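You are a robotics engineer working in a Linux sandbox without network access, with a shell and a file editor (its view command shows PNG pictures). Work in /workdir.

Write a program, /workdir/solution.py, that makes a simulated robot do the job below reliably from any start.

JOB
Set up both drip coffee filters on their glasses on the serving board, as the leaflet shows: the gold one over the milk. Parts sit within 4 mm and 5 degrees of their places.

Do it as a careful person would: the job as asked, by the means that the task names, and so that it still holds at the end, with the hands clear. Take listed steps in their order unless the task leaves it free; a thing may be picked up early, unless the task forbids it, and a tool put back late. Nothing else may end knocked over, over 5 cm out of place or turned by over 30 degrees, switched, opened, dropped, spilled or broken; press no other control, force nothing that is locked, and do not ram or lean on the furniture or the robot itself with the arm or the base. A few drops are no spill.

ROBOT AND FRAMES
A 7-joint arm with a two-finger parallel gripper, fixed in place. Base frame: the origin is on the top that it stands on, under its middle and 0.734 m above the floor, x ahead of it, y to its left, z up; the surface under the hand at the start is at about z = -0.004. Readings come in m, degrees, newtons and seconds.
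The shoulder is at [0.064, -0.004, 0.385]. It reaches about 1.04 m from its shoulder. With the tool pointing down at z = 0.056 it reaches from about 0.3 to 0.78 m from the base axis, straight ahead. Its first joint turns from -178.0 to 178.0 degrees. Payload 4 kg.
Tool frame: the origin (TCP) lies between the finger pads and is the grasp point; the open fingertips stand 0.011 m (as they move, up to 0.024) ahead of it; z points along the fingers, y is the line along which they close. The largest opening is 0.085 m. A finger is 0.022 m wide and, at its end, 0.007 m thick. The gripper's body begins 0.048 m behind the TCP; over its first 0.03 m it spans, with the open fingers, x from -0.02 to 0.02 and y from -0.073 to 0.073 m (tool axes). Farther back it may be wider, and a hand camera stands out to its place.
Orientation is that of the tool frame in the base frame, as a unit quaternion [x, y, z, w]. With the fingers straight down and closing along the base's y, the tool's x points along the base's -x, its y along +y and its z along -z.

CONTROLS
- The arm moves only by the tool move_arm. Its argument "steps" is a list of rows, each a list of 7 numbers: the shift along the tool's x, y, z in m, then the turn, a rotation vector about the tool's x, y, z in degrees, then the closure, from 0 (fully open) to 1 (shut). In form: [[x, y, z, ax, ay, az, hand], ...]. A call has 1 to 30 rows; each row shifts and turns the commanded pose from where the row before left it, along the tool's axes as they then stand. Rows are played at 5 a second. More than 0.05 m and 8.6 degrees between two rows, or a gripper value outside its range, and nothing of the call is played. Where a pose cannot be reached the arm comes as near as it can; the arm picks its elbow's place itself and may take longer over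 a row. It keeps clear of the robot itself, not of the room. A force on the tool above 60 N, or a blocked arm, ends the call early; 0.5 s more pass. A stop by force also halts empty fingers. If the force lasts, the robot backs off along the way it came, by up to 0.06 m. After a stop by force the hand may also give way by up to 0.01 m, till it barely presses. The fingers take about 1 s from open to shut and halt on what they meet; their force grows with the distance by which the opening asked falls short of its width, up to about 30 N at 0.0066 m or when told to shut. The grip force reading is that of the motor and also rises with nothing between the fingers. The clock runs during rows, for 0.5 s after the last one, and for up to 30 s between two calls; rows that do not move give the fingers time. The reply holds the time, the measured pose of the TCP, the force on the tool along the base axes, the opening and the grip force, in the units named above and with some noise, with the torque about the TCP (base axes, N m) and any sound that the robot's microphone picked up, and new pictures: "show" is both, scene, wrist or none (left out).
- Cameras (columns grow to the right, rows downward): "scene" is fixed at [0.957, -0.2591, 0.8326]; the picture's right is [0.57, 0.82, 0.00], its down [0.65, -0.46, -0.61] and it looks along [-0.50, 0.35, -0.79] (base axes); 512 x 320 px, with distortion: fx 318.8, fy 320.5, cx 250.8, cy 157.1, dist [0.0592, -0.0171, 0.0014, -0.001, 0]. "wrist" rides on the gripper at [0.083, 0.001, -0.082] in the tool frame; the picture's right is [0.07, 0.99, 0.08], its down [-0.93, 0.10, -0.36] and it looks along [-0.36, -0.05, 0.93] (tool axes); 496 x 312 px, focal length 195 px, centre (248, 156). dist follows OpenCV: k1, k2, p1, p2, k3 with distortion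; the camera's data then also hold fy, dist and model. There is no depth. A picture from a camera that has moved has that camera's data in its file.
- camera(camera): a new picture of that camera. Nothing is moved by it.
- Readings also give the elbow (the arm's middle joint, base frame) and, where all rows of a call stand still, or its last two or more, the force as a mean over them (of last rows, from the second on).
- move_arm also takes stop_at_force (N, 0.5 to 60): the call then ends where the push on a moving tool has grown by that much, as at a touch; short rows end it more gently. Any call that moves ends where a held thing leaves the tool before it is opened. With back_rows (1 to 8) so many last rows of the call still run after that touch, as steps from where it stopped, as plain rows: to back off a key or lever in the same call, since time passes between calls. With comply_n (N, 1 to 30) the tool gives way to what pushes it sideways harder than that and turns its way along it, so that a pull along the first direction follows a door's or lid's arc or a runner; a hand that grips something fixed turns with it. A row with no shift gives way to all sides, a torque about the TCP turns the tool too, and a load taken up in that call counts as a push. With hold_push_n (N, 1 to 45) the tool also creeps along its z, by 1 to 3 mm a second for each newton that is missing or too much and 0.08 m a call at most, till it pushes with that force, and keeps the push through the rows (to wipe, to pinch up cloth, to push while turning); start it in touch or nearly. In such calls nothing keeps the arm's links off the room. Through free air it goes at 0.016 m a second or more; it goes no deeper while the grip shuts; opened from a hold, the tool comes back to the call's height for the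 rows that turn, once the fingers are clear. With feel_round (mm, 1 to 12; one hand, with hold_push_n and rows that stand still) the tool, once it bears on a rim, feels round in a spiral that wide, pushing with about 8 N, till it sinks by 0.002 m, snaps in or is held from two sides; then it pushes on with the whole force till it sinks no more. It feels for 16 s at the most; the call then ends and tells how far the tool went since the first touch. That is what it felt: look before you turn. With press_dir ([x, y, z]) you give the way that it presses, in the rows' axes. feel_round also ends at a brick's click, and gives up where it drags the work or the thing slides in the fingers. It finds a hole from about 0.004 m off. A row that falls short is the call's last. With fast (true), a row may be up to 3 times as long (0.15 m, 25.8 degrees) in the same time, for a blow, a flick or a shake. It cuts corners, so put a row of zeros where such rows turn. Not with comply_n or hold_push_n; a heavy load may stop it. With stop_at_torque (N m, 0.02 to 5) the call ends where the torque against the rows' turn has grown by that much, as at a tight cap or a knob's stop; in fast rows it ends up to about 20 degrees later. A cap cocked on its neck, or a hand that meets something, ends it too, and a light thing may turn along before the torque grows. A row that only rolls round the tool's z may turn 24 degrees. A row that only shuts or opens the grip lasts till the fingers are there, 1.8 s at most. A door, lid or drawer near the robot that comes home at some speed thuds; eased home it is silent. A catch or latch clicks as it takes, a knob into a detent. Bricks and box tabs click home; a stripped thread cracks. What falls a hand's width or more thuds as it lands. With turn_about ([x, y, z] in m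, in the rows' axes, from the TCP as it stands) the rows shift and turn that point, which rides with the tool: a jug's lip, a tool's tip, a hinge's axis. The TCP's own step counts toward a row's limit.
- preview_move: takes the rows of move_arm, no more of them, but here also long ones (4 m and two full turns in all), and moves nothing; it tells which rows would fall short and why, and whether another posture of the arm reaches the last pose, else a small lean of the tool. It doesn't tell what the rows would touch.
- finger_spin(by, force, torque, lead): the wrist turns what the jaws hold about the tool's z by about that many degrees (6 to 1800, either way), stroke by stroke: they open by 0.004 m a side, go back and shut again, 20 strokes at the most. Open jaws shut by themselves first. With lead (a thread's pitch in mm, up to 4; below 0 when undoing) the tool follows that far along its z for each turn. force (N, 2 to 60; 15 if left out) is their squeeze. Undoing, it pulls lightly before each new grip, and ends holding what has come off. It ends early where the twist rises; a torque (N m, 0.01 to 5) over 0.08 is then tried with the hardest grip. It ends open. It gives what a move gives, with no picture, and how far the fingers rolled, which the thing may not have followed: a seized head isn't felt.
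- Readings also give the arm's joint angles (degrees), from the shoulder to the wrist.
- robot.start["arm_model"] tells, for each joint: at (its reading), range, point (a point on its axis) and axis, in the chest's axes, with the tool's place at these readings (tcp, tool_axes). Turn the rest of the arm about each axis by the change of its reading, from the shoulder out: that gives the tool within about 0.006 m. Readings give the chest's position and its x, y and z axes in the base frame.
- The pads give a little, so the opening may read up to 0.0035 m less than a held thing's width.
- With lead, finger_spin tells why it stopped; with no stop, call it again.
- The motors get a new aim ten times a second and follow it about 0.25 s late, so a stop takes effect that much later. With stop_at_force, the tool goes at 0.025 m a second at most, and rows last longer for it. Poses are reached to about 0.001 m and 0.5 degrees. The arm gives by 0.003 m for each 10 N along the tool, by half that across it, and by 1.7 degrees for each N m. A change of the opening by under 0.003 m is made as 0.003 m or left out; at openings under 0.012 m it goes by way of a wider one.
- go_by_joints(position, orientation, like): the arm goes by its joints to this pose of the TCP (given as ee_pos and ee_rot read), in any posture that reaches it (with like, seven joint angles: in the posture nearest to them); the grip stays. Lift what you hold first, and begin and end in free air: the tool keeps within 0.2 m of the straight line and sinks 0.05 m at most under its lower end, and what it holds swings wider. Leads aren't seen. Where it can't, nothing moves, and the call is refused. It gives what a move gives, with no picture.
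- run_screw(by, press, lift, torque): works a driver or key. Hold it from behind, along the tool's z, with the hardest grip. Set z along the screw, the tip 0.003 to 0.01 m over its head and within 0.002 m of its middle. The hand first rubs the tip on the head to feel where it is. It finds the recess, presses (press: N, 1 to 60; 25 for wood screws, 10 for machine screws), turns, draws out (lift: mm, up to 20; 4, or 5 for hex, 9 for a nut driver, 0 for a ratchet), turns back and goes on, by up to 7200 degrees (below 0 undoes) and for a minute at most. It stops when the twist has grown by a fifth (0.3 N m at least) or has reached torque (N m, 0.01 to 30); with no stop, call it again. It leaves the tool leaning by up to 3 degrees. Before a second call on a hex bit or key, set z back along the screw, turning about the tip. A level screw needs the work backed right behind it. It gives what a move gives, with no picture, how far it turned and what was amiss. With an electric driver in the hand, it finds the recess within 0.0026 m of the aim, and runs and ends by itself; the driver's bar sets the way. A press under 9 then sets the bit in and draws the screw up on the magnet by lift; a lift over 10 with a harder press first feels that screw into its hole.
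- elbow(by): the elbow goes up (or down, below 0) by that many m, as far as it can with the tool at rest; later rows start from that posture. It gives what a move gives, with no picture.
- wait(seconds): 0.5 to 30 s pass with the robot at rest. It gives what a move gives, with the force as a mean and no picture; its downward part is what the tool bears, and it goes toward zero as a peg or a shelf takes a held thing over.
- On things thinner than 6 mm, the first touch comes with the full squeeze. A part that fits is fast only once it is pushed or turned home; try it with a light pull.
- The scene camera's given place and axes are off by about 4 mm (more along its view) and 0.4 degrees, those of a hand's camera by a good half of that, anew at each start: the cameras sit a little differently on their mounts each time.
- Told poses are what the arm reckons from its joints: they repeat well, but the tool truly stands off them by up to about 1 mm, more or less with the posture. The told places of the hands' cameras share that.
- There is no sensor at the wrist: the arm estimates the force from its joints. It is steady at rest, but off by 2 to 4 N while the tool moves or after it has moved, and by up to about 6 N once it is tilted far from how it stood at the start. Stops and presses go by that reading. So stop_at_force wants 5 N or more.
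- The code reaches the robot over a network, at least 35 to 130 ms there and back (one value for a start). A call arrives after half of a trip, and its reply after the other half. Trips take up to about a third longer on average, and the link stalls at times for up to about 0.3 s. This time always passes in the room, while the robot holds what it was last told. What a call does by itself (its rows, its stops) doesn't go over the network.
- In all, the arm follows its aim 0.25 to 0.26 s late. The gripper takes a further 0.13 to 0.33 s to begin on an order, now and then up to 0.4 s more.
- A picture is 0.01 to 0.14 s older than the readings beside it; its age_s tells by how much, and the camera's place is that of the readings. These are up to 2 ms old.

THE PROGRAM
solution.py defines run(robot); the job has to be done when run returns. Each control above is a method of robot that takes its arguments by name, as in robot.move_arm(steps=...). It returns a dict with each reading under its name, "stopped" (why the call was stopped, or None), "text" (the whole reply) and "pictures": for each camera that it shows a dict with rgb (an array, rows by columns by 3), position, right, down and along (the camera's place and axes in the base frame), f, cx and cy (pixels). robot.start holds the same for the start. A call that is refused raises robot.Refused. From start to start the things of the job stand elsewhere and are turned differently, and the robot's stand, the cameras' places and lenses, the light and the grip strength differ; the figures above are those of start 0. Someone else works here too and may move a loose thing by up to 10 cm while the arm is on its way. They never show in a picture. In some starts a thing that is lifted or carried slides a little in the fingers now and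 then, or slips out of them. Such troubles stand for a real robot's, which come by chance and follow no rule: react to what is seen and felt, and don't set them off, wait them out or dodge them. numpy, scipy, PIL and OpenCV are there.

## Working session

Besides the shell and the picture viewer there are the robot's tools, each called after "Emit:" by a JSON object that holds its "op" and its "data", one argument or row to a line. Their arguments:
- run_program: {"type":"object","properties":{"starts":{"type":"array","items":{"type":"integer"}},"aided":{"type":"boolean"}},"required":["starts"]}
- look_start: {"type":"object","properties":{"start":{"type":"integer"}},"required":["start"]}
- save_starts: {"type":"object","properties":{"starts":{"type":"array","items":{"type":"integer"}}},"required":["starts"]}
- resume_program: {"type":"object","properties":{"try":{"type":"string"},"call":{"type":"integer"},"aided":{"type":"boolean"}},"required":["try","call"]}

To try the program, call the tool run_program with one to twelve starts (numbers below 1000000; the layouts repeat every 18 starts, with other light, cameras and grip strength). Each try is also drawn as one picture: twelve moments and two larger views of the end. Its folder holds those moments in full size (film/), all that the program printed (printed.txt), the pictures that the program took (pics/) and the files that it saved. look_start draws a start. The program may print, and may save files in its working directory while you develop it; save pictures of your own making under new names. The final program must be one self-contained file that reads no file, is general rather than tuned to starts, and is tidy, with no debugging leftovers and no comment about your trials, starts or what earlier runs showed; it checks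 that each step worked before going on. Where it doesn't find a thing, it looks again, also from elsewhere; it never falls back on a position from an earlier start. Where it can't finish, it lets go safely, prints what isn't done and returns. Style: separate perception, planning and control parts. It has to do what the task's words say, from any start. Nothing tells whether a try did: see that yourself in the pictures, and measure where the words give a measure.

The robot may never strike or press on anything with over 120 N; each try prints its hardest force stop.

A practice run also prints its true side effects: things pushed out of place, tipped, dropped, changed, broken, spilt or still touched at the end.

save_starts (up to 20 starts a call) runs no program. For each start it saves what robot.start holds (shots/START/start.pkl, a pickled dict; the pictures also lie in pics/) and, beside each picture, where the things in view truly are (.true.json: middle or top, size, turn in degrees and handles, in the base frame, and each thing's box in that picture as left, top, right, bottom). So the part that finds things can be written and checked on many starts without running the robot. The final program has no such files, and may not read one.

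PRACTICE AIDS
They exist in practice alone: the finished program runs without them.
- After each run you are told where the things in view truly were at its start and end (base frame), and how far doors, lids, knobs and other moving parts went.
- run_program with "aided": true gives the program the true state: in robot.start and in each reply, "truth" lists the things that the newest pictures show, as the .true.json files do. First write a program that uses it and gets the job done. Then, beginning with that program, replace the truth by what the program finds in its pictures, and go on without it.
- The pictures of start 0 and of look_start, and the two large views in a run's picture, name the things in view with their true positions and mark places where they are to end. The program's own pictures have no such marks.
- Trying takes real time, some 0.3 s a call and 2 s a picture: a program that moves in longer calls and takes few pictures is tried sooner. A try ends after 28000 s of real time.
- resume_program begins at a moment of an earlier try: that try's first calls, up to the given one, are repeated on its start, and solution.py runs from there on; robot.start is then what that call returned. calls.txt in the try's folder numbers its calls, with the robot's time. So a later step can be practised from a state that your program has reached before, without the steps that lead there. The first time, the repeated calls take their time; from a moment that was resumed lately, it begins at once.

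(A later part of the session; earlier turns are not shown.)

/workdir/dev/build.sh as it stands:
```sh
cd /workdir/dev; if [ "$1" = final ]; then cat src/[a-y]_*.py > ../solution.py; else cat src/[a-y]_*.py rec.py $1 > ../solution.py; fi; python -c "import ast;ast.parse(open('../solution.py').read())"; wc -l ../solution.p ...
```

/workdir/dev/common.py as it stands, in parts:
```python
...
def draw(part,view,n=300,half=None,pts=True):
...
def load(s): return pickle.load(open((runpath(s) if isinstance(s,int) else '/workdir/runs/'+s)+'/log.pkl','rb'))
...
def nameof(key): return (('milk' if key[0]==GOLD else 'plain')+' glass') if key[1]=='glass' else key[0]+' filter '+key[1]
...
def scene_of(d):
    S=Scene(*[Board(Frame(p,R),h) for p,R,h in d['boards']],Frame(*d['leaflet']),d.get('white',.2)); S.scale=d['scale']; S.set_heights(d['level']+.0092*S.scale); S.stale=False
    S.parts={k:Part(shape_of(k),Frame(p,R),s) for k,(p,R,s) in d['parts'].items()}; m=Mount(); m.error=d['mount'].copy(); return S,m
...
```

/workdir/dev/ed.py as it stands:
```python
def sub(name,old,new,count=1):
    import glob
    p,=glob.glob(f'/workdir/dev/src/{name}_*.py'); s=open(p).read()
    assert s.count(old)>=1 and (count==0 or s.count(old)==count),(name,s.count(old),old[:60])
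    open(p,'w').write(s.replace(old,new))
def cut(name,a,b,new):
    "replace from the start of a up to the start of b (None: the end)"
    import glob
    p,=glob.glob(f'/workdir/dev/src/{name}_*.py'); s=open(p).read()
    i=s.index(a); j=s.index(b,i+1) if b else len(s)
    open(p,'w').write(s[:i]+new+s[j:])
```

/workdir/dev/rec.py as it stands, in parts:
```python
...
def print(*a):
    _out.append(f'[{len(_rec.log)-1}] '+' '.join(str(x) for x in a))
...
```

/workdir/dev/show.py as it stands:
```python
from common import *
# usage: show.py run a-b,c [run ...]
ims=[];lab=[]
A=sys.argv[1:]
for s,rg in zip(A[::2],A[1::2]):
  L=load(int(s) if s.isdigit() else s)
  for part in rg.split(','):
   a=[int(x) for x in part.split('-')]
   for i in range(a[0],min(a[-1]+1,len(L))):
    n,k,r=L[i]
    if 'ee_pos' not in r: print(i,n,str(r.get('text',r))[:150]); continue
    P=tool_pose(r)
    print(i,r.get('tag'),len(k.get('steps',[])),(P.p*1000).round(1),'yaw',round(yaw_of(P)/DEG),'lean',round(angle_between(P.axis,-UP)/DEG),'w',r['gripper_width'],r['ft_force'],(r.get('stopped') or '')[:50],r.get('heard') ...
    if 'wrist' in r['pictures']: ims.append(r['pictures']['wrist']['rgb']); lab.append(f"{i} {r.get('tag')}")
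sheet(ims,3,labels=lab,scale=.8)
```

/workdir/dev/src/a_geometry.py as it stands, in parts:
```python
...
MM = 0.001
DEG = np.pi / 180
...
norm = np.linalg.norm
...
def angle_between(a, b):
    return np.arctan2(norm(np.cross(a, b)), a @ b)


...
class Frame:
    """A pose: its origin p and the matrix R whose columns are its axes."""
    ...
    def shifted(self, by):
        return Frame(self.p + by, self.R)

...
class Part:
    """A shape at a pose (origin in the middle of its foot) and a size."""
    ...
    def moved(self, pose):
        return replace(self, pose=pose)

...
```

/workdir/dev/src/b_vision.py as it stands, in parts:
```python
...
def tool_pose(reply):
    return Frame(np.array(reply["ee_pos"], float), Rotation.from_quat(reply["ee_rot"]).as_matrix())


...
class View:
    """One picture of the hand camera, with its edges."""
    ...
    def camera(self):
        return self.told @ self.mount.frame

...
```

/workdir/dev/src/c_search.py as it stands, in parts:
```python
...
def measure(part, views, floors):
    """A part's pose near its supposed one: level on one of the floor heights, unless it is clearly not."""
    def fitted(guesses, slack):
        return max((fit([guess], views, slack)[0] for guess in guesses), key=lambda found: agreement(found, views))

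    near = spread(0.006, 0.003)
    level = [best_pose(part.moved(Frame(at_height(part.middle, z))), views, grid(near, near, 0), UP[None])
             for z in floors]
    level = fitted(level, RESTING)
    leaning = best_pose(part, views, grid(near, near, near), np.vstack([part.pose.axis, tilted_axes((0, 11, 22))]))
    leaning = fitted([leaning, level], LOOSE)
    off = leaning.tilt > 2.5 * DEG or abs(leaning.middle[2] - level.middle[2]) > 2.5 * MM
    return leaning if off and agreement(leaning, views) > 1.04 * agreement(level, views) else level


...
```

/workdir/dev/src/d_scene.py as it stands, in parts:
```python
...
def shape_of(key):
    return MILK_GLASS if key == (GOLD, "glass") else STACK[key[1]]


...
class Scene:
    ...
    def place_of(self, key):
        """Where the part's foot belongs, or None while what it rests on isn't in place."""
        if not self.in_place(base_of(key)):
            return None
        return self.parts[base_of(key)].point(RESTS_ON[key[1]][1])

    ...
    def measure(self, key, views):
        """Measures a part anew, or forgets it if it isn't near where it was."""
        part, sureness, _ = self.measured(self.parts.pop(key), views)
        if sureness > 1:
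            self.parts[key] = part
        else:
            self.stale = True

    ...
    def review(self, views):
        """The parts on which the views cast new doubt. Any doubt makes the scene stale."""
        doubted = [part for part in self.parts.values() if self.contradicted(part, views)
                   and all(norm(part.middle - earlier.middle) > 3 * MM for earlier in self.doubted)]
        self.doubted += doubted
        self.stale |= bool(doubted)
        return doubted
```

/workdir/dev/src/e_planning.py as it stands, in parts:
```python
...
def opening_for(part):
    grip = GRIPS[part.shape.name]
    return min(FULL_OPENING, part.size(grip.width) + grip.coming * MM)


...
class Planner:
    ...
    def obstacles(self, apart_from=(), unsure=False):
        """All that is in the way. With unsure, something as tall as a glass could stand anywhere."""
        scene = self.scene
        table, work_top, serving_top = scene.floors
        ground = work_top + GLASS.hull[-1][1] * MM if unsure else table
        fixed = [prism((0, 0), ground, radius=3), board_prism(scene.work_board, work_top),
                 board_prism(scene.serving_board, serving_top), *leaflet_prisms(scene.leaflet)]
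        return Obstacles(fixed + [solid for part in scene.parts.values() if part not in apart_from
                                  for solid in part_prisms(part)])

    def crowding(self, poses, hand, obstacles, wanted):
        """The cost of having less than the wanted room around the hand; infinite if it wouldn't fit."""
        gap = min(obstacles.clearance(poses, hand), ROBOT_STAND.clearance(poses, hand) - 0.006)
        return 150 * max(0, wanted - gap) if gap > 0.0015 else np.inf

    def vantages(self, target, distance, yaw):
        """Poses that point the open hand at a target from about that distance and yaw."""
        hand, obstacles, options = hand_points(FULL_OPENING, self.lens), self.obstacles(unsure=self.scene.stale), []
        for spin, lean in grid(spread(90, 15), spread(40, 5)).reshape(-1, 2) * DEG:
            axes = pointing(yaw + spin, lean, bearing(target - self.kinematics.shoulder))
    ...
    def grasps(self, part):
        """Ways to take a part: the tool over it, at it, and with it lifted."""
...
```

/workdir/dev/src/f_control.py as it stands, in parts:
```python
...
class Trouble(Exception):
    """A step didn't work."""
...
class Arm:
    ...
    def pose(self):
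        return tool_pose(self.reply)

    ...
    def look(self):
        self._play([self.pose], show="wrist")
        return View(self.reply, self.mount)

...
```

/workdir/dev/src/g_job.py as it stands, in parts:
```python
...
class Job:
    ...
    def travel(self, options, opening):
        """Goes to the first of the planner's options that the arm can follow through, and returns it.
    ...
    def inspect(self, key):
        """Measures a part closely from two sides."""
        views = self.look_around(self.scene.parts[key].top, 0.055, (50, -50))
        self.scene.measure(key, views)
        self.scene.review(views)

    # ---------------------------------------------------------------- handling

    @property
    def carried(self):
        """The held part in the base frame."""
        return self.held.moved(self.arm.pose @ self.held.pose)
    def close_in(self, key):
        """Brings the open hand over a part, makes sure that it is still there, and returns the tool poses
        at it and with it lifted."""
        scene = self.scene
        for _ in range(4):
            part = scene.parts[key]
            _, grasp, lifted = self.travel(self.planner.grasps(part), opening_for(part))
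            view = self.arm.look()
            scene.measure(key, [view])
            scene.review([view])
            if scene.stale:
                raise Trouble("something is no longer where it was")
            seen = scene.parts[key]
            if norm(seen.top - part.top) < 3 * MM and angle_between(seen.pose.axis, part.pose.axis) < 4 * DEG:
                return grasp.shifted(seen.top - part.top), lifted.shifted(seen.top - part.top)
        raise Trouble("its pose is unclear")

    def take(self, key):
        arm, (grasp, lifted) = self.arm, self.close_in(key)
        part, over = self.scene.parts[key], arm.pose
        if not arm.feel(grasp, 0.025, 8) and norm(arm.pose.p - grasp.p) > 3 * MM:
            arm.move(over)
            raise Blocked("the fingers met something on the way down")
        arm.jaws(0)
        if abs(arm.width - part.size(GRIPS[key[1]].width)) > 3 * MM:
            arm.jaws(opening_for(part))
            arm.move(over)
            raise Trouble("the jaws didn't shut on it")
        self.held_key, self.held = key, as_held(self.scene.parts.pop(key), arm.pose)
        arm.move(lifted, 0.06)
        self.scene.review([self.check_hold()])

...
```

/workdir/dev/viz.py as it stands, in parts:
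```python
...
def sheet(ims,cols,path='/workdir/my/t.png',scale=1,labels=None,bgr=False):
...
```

Emit:
{"op": "run_program", "data": {
  "starts": [1,21,22,24,25,27],
  "aided": true
}}

```text
start 1: the program ran to its end; ended at 807 s after 445 calls; force stops 0; side effects: none; picture: runs/013_start1/film.png
truly, at the start (base frame, m): milk glass middle [0.57, 0.198, 0.043], turned -85.0 degrees; gold filter dish middle [0.188, 0.073, 0.013], turned 100.0 degrees; gold filter chamber middle [0.289, 0.189, 0.031], turned -85.0 degrees; gold filter press middle [0.278, 0.085, 0.018], turned 136.0 degrees; gold filter lid middle [0.225, 0.204, 0.018], turned 17.0 degrees; plain glass middle [0.481, 0.225, 0.043], turned -13.0 degrees; silver filter dish middle [0.686, 0.027, 0.013], turned -17.0 degrees; silver filter chamber middle [0.366, 0.217, 0.031], turned -103.0 degrees; silver filter press middle [0.54, -0.038, 0.006], turned 25.0 degrees; silver filter lid middle [0.65, 0.177, 0.018], turned 30.0 degrees; serving board middle [0.423, 0.088, 0.013], turned -6.0 degrees; coffee work board middle [0.426, 0.125, -0.001], turned -6.0 degrees
truly, at the end (base frame, m): milk glass middle [0.37, 0.093, 0.052], turned -83.0 degrees; gold filter dish middle [0.37, 0.094, 0.093], turned 69.0 degrees; gold filter chamber middle [0.37, 0.094, 0.118], turned -85.0 degrees; gold filter lid middle [0.37, 0.093, 0.152], turned 18.0 degrees; plain glass middle [0.475, 0.083, 0.052], turned -13.0 degrees; silver filter dish middle [0.475, 0.083, 0.093], turned -17.0 degrees; silver filter chamber middle [0.475, 0.083, 0.118], turned -103.0 degrees; silver filter lid middle [0.475, 0.083, 0.152], turned 21.0 degrees; serving board middle [0.423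, 0.088, 0.013], turned -6.0 degrees; coffee work board middle [0.426, 0.126, -0.001], turned -6.0 degrees; leaflet middle [0.539, 0.392, 0.125], turned -13.0 degrees
[57]   update missing [] weak [] moved []
[57]   update missing [] weak [] moved []
[212]   meas gold press close_in [ 0.9 -1.9 -2.6] tilt 0.0 0.5 1.54
[216]   meas gold press close_in [-1.4  2.2  2.7] tilt 0.5 0.0 1.59
[220]   meas gold press close_in [ 1.6 -2.3 -2.9] tilt 0.0 0.6 1.56
[224]   meas gold press close_in [-1.7  2.5  2.9] tilt 0.6 0.0 1.53
[224] gold press: its pose is unclear
[264]   update missing [] weak [] moved []
[291]   meas gold press inspect [ 0.4  0.6 -0.3] tilt 0.2 0.0 1.88
[375] silver lid: it slipped out of the fingers
[416]   update missing [] weak [] moved []
[445] Both filters are set up on their glasses.
[445] cpu 70

start 21: the program ran to its end; ended at 604 s after 314 calls; force stops 0; side effects: none; picture: runs/013_start21/film.png
truly, at the start (base frame, m): milk glass middle [0.272, 0.362, 0.053], turned 136.0 degrees; gold filter dish middle [0.18, 0.167, 0.018], turned 61.0 degrees; gold filter chamber middle [0.371, 0.309, 0.039], turned -31.0 degrees; gold filter press middle [0.261, 0.178, 0.025], turned -39.0 degrees; gold filter lid middle [0.172, 0.339, 0.024], turned -132.0 degrees; plain glass middle [0.524, 0.363, 0.053], turned -28.0 degrees; silver filter dish middle [0.681, 0.14, 0.016], turned -174.0 degrees; silver filter chamber middle [0.442, 0.374, 0.039], turned 27.0 degrees; silver filter press middle [0.563, 0.228, 0.025], turned -56.0 degrees; silver filter lid middle [0.626, 0.34, 0.024], turned -9.0 degrees; serving board middle [0.41, 0.211, 0.019], turned 5.0 degrees; coffee work board middle [0.406, 0.249, 0.003],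 turned 5.0 degrees; leaflet middle [0.425, 0.525, 0.13], turned 2.0 degrees
truly, at the end (base frame, m): milk glass middle [0.35, 0.205, 0.063], turned 136.0 degrees; gold filter dish middle [0.351, 0.205, 0.11], turned 82.0 degrees; gold filter chamber middle [0.351, 0.205, 0.14], turned -32.0 degrees; gold filter lid middle [0.35, 0.205, 0.178], turned -142.0 degrees; plain glass middle [0.47, 0.215, 0.063], turned -28.0 degrees; silver filter dish middle [0.47, 0.215, 0.11], turned -172.0 degrees; silver filter chamber middle [0.47, 0.215, 0.14], turned 27.0 degrees; silver filter lid middle [0.47, 0.216, 0.178], turned -8.0 degrees; serving board middle [0.41, 0.211, 0.019], turned 5.0 degrees; coffee work board middle [0.406, 0.249, 0.003], turned 5.0 degrees; leaflet middle [0.425, 0.525, 0.13], turned 2.0 degrees
[57]   update missing [] weak [] moved []
[57]   update missing [] weak [] moved []
[314] Both filters are set up on their glasses.
[314] cpu 55

start 22: the program ran to its end; ended at 584 s after 315 calls; force stops 0; side effects: none; picture: runs/013_start22/film.png
truly, at the start (base frame, m): milk glass middle [0.509, 0.188, 0.044], turned -26.0 degrees; gold filter dish middle [0.219, 0.07, 0.014], turned -63.0 degrees; gold filter chamber middle [0.419, 0.216, 0.032], turned 32.0 degrees; gold filter press middle [0.607, 0.089, 0.019], turned 24.0 degrees; gold filter lid middle [0.175, 0.279, 0.013], turned 136.0 degrees; plain glass middle [0.574, 0.224, 0.044], turned -92.0 degrees; silver filter dish middle [0.712, 0.047, 0.014], turned -66.0 degrees; silver filter chamber middle [0.338, 0.241, 0.032], turned 5.0 degrees; silver filter press middle [0.308, 0.059, 0.019], turned 100.0 degrees; silver filter lid middle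 [0.701, 0.165, 0.019], turned 19.0 degrees; leaflet middle [0.491, 0.406, 0.127], turned -3.0 degrees; coffee work board middle [0.452, 0.132, 0.0], turned -2.0 degrees; serving board middle [0.451, 0.094, 0.014], turned -2.0 degrees
truly, at the end (base frame, m): milk glass middle [0.398, 0.096, 0.053], turned -25.0 degrees; gold filter dish middle [0.398, 0.096, 0.094], turned -73.0 degrees; gold filter chamber middle [0.398, 0.096, 0.12], turned 32.0 degrees; gold filter lid middle [0.397, 0.095, 0.154], turned 107.0 degrees; plain glass middle [0.503, 0.093, 0.053], turned -91.0 degrees; silver filter dish middle [0.503, 0.092, 0.094], turned -67.0 degrees; silver filter chamber middle [0.503, 0.092, 0.12], turned 5.0 degrees; silver filter lid middle [0.503, 0.092, 0.154], turned 19.0 degrees; serving board middle [0.451, 0.094, 0.014], turned -2.0 degrees; coffee work board middle [0.452, 0.132, 0.0], turned -2.0 degrees; leaflet middle [0.491, 0.406, 0.127], turned -3.0 degrees
[60]   update missing [] weak [] moved []
[60]   update missing [] weak [] moved []
[315] Both filters are set up on their glasses.
[315] cpu 55

start 24: the program ran to its end; ended at 602 s after 317 calls; force stops 0; side effects: none; picture: runs/013_start24/film.png
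truly, at the start (base frame, m): milk glass middle [0.371, -0.33, 0.053], turned 104.0 degrees; gold filter dish middle [0.173, -0.17, 0.019], turned 67.0 degrees; gold filter chamber middle [0.56, -0.297, 0.04], turned 38.0 degrees; gold filter press middle [0.253, -0.205, 0.026], turned 156.0 degrees; gold filter lid middle [0.713, -0.314, 0.021], turned -95.0 degrees; plain glass middle [0.288, -0.355, 0.053], turned -112.0 degrees; silver filter dish middle [0.644, -0.148, 0.019], turned 132.0 degrees; silver filter chamber middle [0.463, -0.31, 0.04], turned -2.0 degrees; silver filter press middle [0.562, -0.156, 0.026], turned -153.0 degrees; silver filter lid middle [0.178, -0.283, 0.025], turned 160.0 degrees; leaflet middle [0.388, -0.511, 0.132], turned -174.0 degrees; coffee work board middle [0.415, -0.228, 0.005], turned -174.0 degrees; serving board middle [0.411, -0.19, 0.02], turned -174.0 degrees
truly, at the end (base frame, m): milk glass middle [0.469, -0.186, 0.063], turned 104.0 degrees; gold filter dish middle [0.469, -0.186, 0.108], turned 87.0 degrees; gold filter chamber middle [0.471, -0.185, 0.137], turned 38.0 degrees; gold filter lid middle [0.471, -0.185, 0.175], turned -95.0 degrees; plain glass middle [0.355, -0.195, 0.063], turned -112.0 degrees; silver filter dish middle [0.354, -0.195, 0.108], turned 133.0 degrees; silver filter chamber middle [0.354, -0.196, 0.137], turned -2.0 degrees; silver filter lid middle [0.355, -0.197, 0.175], turned 169.0 degrees; serving board middle [0.412, -0.191, 0.02], turned -175.0 degrees; coffee work board middle [0.415, -0.228, 0.005], turned -174.0 degrees; leaflet middle [0.388, -0.511, 0.132], turned -174.0 degrees
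[61]   update missing [] weak [] moved []
[61]   update missing [] weak [] moved []
[317] Both filters are set up on their glasses.
[317] cpu 53

start 25: the program ran to its end; ended at 595 s after 312 calls; force stops 0; side effects: none; picture: runs/013_start25/film.png
truly, at the start (base frame, m): milk glass middle [0.25, -0.293, 0.046], turned 125.0 degrees; gold filter dish middle [0.145, -0.667, 0.016], turned -170.0 degrees; gold filter chamber middle [0.252, -0.565, 0.034], turned 73.0 degrees; gold filter press middle [0.108, -0.278, 0.022], turned -147.0 degrees; gold filter lid middle [0.315, -0.178, 0.021], turned -90.0 degrees; plain glass middle [0.254, -0.366, 0.046], turned 47.0 degrees; silver filter dish middle [0.146, -0.215, 0.016], turned 70.0 degrees; silver filter chamber middle [0.25, -0.498, 0.034], turned 125.0 degrees; silver filter press middle [0.112, -0.575, 0.022], turned 174.0 degrees; silver filter lid middle [0.235, -0.662, 0.021], turned -93.0 degrees; leaflet middle [0.437, -0.464, 0.129], turned -91.0 degrees; coffee work board middle [0.186, -0.433, 0.002], turned -93.0 degrees
truly, at the end (base frame, m): milk glass middle [0.147, -0.38, 0.055], turned 125.0 degrees; gold filter dish middle [0.147, -0.38, 0.095], turned -170.0 degrees; gold filter chamber middle [0.148, -0.38, 0.121], turned 73.0 degrees; gold filter lid middle [0.148, -0.379, 0.155], turned -93.0 degrees; plain glass middle [0.143, -0.484, 0.055], turned 47.0 degrees; silver filter dish middle [0.143, -0.485, 0.095], turned 71.0 degrees; silver filter chamber middle [0.143, -0.484, 0.121], turned 125.0 degrees; silver filter lid middle [0.143, -0.484, 0.155], turned -92.0 degrees; serving board middle [0.146, -0.431, 0.017], turned -92.0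 degrees; coffee work board middle [0.186, -0.433, 0.002], turned -93.0 degrees; leaflet middle [0.437, -0.464, 0.129], turned -91.0 degrees
[57]   update missing [] weak [] moved []
[57]   update missing [] weak [] moved []
[312] Both filters are set up on their glasses.
[312] cpu 56

start 27: the program ran to its end; ended at 593 s after 323 calls; force stops 0; side effects: none; picture: runs/013_start27/film.png
truly, at the start (base frame, m): milk glass middle [0.587, 0.375, 0.05], turned -106.0 degrees; gold filter dish middle [0.714, 0.2, 0.018], turned -83.0 degrees; gold filter chamber middle [0.506, 0.345, 0.037], turned 80.0 degrees; gold filter press middle [0.318, 0.219, 0.024], turned -111.0 degrees; gold filter lid middle [0.187, 0.344, 0.023], turned 76.0 degrees; plain glass middle [0.398, 0.375, 0.05], turned -175.0 degrees; silver filter dish middle [0.251, 0.18, 0.018], turned 168.0 degrees; silver filter chamber middle [0.298, 0.33, 0.037], turned -166.0 degrees; silver filter press middle [0.569, 0.137, 0.018], turned -174.0 degrees; silver filter lid middle [0.687, 0.326, 0.023], turned 163.0 degrees; serving board middle [0.469, 0.232, 0.018], turned 5.0 degrees; coffee work board middle [0.466, 0.27, 0.004], turned 5.0 degrees; leaflet middle [0.454, 0.538, 0.131], turned 4.0 degrees
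truly, at the end (base frame, m): milk glass middle [0.415, 0.226, 0.058], turned -106.0 degrees; gold filter dish middle [0.415, 0.226, 0.101], turned -82.0 degrees; gold filter chamber middle [0.415, 0.226, 0.127], turned 80.0 degrees; gold filter lid middle [0.415, 0.227, 0.162], turned 63.0 degrees; plain glass middle [0.523, 0.237, 0.058], turned -176.0 degrees; silver filter dish middle [0.524, 0.237, 0.101], turned 168.0 degrees; silver filter chamber middle [0.523, 0.237, 0.128], turned -166.0 degrees; silver filter lid middle [0.523, 0.236, 0.163], turned 164.0 degrees; serving board middle [0.469, 0.232, 0.018], turned 5.0 degrees; coffee work board middle [0.466, 0.27, 0.004], turned 5.0 degrees; leaflet middle [0.454, 0.538, 0.131], turned 4.0 degrees
[57]   update missing [] weak [] moved []
[57]   update missing [] weak [] moved []
[237]   meas silver press close_in [ 2.  -0.6  2.6] tilt 17.9 18.9 1.85
[268]   meas silver press inspect [-1.7 -0.  -2.9] tilt 0.1 0.0 1.45
[323] Both filters are set up on their glasses.
[323] cpu 57
```

```bash
cd /workdir/dev; timeout 200 python ev.py 013; timeout 100 python show.py 013_start1 210-216,370-378
```

```text
013_start1 0.8 0.8 0.8 0.6 0.8 dz11 | 0.6 0.6 0.6 1.4 0.6 dz11 sc-0.1 F4@73 elb4 nopre0 173:put gold chamber 375:take silver lid
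013_start21 0.8 1.2 1.2 0.8 0.8 dz10 | 1.2 1.2 1.2 0.3 0.3 dz10 sc-0.2 F5@66 elb1 nopre0 73:put gold glass
013_start22 0.4 0.4 0.4 1.4 1.6 dz11 | 1.0 0.6 0.6 0.6 0.6 dz11 sc-0.3 F4@118 elb0 nopre0
013_start24 1.2 1.2 1.2 0.8 1.2 dz10 | 1.7 1.1 0.3 0.3 1.5 dz10 sc-0.1 F5@77 elb2 nopre0
013_start25 1.4 1.4 1.1 1.2 0.2 dz11 | 1.5 2.2 1.5 0.2 1.5 dz11 sc-0.6 F5@123 elb1 nopre0
013_start27 1.3 1.3 1.3 0.3 0.3 dz11 | 0.3 0.9 0.3 1.2 0.7 dz10 sc-0.4 F5@91 elb1 nopre0 252:put silver press 259:put silver press
210 advance/take/close_in/travel gold press 28 [262.4 113.7 200. ] yaw 120 lean 30 w 0.0272 [0.0, -0.6, -0.6]  
211 advance/take/close_in/travel gold press 26 [264.  110.6  84.8] yaw 120 lean 30 w 0.0272 [-1.0, -1.2, -0.2]  
212 advance/take/close_in gold press 1 [264.  110.8  85. ] yaw 120 lean 30 w 0.0272 [-1.1, -1.2, -0.3]  
213 preview_move every row is in reach
214 advance/take/close_in/travel gold press 6 [263.  111.5 150.2] yaw 120 lean 31 w 0.0272 [0.6, -0.1, 0.0]  
215 advance/take/close_in/travel gold press 17 [263.8 110.6  82.9] yaw 120 lean 30 w 0.0272 [0.3, 0.7, -1.3]  
216 advance/take/close_in gold press 1 [263.8 110.8  83. ] yaw 120 lean 30 w 0.0272 [0.3, 0.7, -1.3]  
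370 advance/take/close_in/travel silver lid 30 [652.1 176.5  78.9] yaw 20 lean 0 w 0.0299 [0.5, 0.2, 0.3]  
371 advance/take/close_in/travel silver lid 2 [650.7 177.7  76.7] yaw 20 lean 0 w 0.0299 [-1.2, -0.7, 0.2]  
372 advance/take/close_in silver lid 1 [650.7 177.7  76.6] yaw 20 lean 0 w 0.0299 [-1.4, -0.8, 0.2]  
373 advance/take silver lid 10 [650.9 178.1  45.2] yaw 20 lean 0 w 0.0299 [-0.9, -0.8, 0.3]  
374 advance/take silver lid 2 [650.8 178.1  45.2] yaw 20 lean 0 w 0.0139 [-0.7, -0.6, 0.5]  
375 advance/take silver lid 6 [651. 177.  69.] yaw 20 lean 0 w 0.0 [0.0, -1.1, -0.1] stopped in row 6: the held thing left the tool; th 
376 free_hand 9 [650.9 177.1 119.1] yaw 20 lean 0 w 0.0 [-0.1, -0.4, -0.8]  
377 free_hand 0 [650.8 177.1 118.9] yaw 20 lean 0 w 0.0 [-0.1, -0.3, -0.6]  
378 preview_move every row is in reach
```

View /workdir/runs/013_start1/film.png

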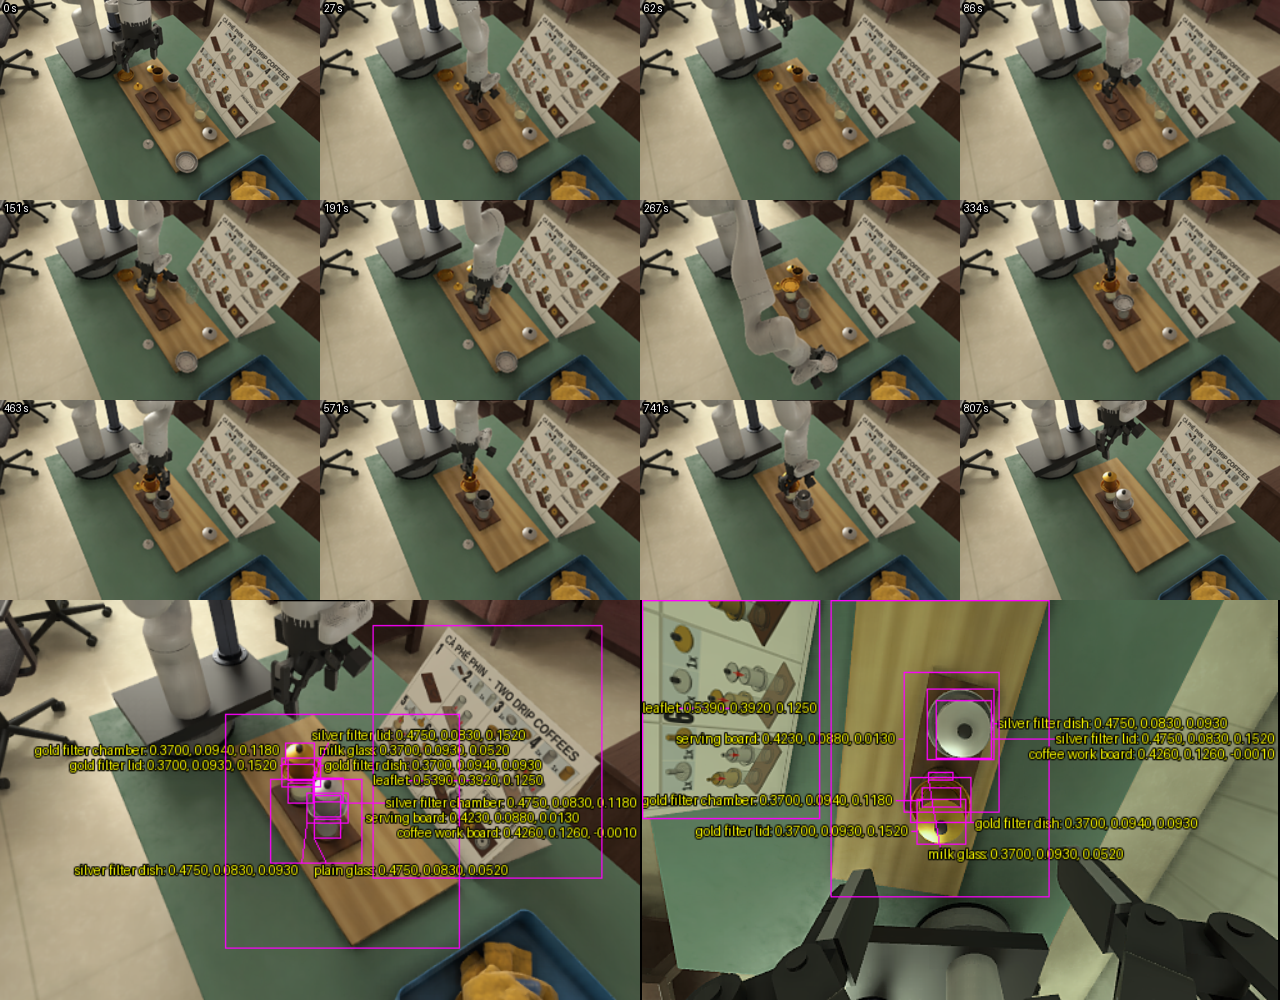

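```bash
cd /workdir/dev; cat > held.py <<'E'
# believed against true pose of the held part
from common import *
np.set_printoptions(precision=1)
A=sys.argv[1:]
for d,rg in zip(A[::2],A[1::2]):
    L=load(d); a,b=map(int,rg.split('-')); ims=[]
    for i in range(a,b+1):
        n,k,r=L[i]
        if 'ee_pos' not in r: continue
        sn=L[i+1][2]['snap']; P=tool_pose(r); o=''
        if sn['held']:
            key,(p,R,s)=sn['held']; q=Part(shape_of(key),P@Frame(p,R),s); S,m=scene_of(sn); pl=S.place_of(key)
            o=f"foot-place {(q.pose.p-pl)*1000} tilt {q.tilt/DEG:.1f}"
            for t in r.get('truth',[]):
                if t['name']==nameof(key): o+=f" true-believed {(t['centre']-q.middle)*1000} tilt {t['tilt']}"
            if 'wrist' in r['pictures']: ims.append(draw(q,View(r,m),300))
        print(i,r['tag'].split('/')[-1],r['ft_force'],'STOP' if r['stopped'] else '',o)
sheet(ims,4)
E
timeout 200 python held.py 013_start21 66-74 013_start1 168-174 013_start27 240-267
```

```text
66 check_hold gold glass [-1.8, -1.2, -4.5]  foot-place [-77.  156.2  16.3] tilt 0.2 true-believed [ 0.1 -1.   0.3] tilt 1
68 travel gold glass [-0.4, -0.4, -3.0]  foot-place [ 0.1 -0.3 35.3] tilt 0.2 true-believed [ 0.  -0.5  0.3] tilt 1
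69 check_hold gold glass [-0.4, -0.3, -2.4]  foot-place [ 0.3 -0.  35.2] tilt 0.3 true-believed [-0.1 -0.8  0.4] tilt 1
70 put gold glass [0.3, -0.9, -3.1]  foot-place [ 0.3  0.3 16.7] tilt 0.4 true-believed [ 0.  -1.2 -0.1] tilt 1
71 check_hold gold glass [0.2, -0.9, -3.0]  foot-place [ 0.5  0.7 17. ] tilt 0.4 true-believed [-0.2 -0.5  0.6] tilt 1
72 put gold glass [0.7, -0.2, -2.9]  foot-place [-0.9 -1.1 14.4] tilt 0.3 true-believed [-0.3 -0.8  0.2] tilt 1
73 put gold glass [0.1, 0.8, -2.8] STOP 
74 let_go gold glass [0.2, 0.6, -1.1]  
168 travel gold chamber [-1.7, -0.1, -1.1]  foot-place [ 1.   0.  33.5] tilt 0.1 true-believed [-0.8 -0.9 -0.4] tilt 0
169 check_hold gold chamber [-1.6, -0.1, -1.2]  foot-place [ 0.7 -0.  33.6] tilt 0.1 true-believed [-0.6  0.2 -0.5] tilt 0
170 put gold chamber [-0.1, -0.8, -1.6]  foot-place [-0.6 -0.9 14.2] tilt 0.1 true-believed [-0.3  0.1 -0.1] tilt 0
171 check_hold gold chamber [0.1, -0.6, -1.7]  foot-place [-0.1 -0.8 14.4] tilt 0.2 true-believed [-0.7 -0.1 -0.3] tilt 0
172 put gold chamber [0.3, -0.8, -1.8]  foot-place [ 0.4  0.2 13. ] tilt 0.2 true-believed [-1.2 -0.1 -0.9] tilt 0
173 put gold chamber [0.2, -0.5, 1.3] STOP 
174 let_go gold chamber [0.4, -0.7, 1.0]  
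240 travel silver press [0.3, -1.0, -0.4]  
241 close_in silver press [0.4, -1.1, -0.3]  
242 take silver press [0.1, -1.4, -0.2]  
243 take silver press [-0.6, -1.4, -0.9]  foot-place [  47.   -95.3 -115.5] tilt 19.0 true-believed [-0.6  1.2 -1.9] tilt 19
244 take silver press [-0.5, -1.2, -1.5]  foot-place [ 47.6 -95.5 -90.5] tilt 19.0 true-believed [-1.2  1.4 -1.9] tilt 19
245 check_hold silver press [-0.6, -1.2, -1.5]  foot-place [ 47.8 -95.4 -90.6] tilt 19.0 true-believed [-1.4  1.3 -1.8] tilt 19
247 travel silver press [1.5, -1.3, 0.3]  foot-place [-0.5  0.5 56.7] tilt 0.3 true-believed [-1.5  0.  -2.9] tilt 1
248 check_hold silver press [1.3, -1.3, 0.4]  foot-place [ 0.1  0.4 56.8] tilt 0.3 true-believed [-2.  0. -3.] tilt 1
249 put silver press [1.4, -1.2, -1.4]  foot-place [ 0.  -0.8 36.3] tilt 0.4 true-believed [-1.9  0.1 -2.5] tilt 1
250 check_hold silver press [1.5, -1.0, -1.4]  foot-place [ 0.1 -0.7 36.5] tilt 0.4 true-believed [-2.   0.  -2.7] tilt 1
251 put silver press [0.2, -1.1, -1.1]  foot-place [ 0.1 -0.4 35.2] tilt 0.2 true-believed [-2.1 -0.2 -2.4] tilt 1
252 put silver press [0.9, -1.5, 0.8] STOP foot-place [ 1.4 -0.5  3. ] tilt 0.1 true-believed [-2.4 -0.1 -2.2] tilt 0
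254 travel silver press [1.5, -0.5, -2.0]  foot-place [-1.   0.3 56.2] tilt 0.2 true-believed [-2.   0.1 -2.4] tilt 0
255 check_hold silver press [0.5, -0.2, -2.1]  foot-place [-0.7 -0.3 55.9] tilt 0.3 true-believed [-2.2 -0.3 -2.1] tilt 1
256 put silver press [0.5, -0.4, -0.4]  foot-place [ 0.1 -0.2 36.6] tilt 0.1 true-believed [-2.1  0.6 -2.8] tilt 0
257 check_hold silver press [0.6, -0.3, -0.3]  foot-place [ 0.2 -0.  37.1] tilt 0.1 true-believed [-2.2  0.5 -2.2] tilt 0
258 put silver press [1.8, -1.7, -0.7]  foot-place [ 0.1 -0.3 34.8] tilt 0.1 true-believed [-2.1  0.8 -1.9] tilt 0
259 put silver press [-0.2, -1.8, 1.1] STOP 
260 let_go silver press [0.0, -1.7, 0.2]  
261 let_go silver press [1.4, -0.6, -1.7]  
263 travel silver press [0.0, -1.7, -1.5]  
264 travel silver press [-0.1, -1.7, -1.5]  
265 inspect silver press [-0.1, -1.7, -1.5]  
267 travel silver press [1.3, -1.4, -0.6]  
```

View /workdir/my/t.png

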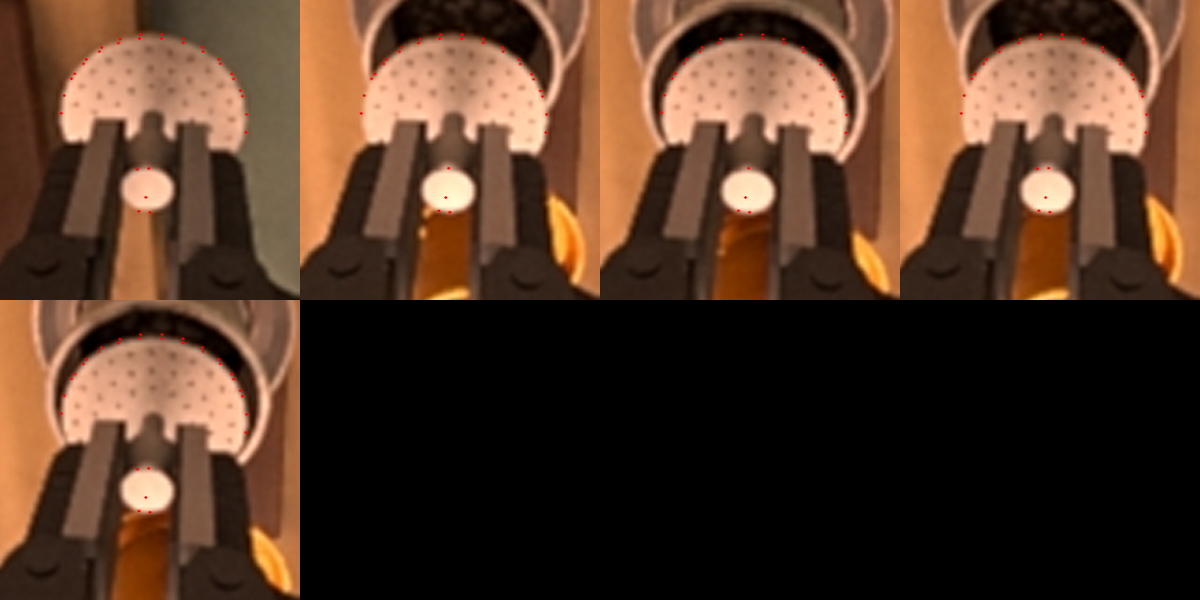

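```bash
cd /workdir/dev; cat > t.py <<'E'
from ed import *
sub('c','''    """A part's pose near its supposed one: level on one of the floor heights, unless it is clearly not."""
''','''    """A part's pose near its supposed one: level on one of the floor heights, unless it is clearly not.

    A single view tells little about distance, so it leaves a leaning part at its supposed height.
    """
''')
sub('c','''    off = leaning.tilt > 2.5''','''    if len(views) == 1:
        sight = leaning.middle - views[0].camera.p
        leaning = leaning.moved(leaning.pose.shifted(sight * (part.middle - leaning.middle)[2] / sight[2]))
    off = leaning.tilt > 2.5''')
cut('g','''        scene = self.scene
        for _ in range(4):
            part = scene.parts[key]''','    def take(','''        scene = self.scene
        if scene.parts[key].tilt > 2 * DEG:
            self.inspect(key)
        for tolerance in np.array([3, 4, 5, 6]):
            self.require_sure()
            part = scene.parts[key]
            _, grasp, lifted = self.travel(self.planner.grasps(part), opening_for(part))
            view = self.arm.look()
            scene.measure(key, [view])
            scene.review([view])
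            self.require_sure()
            shift, swung = scene.parts[key].top - part.top, angle_between(scene.parts[key].pose.axis, part.pose.axis)
            if norm(shift) < tolerance * MM and swung < 1.3 * tolerance * DEG:
                return grasp.shifted(shift), lifted.shifted(shift)
        raise Trouble("its pose is unclear")

''')
sub('g','''        self.scene.review(views)

    # ----''','''        self.scene.review(views)

    def require_sure(self):
        if self.scene.stale:
            raise Trouble("something is not where it should be")

    # ----''')
sub('g','''        if scene.stale:
            raise Trouble("something is not where it should be")

    def free_hand''','''        self.require_sure()

    def free_hand''')
E
python t.py; sh build.sh
```

```text
1578 ../solution.py
```

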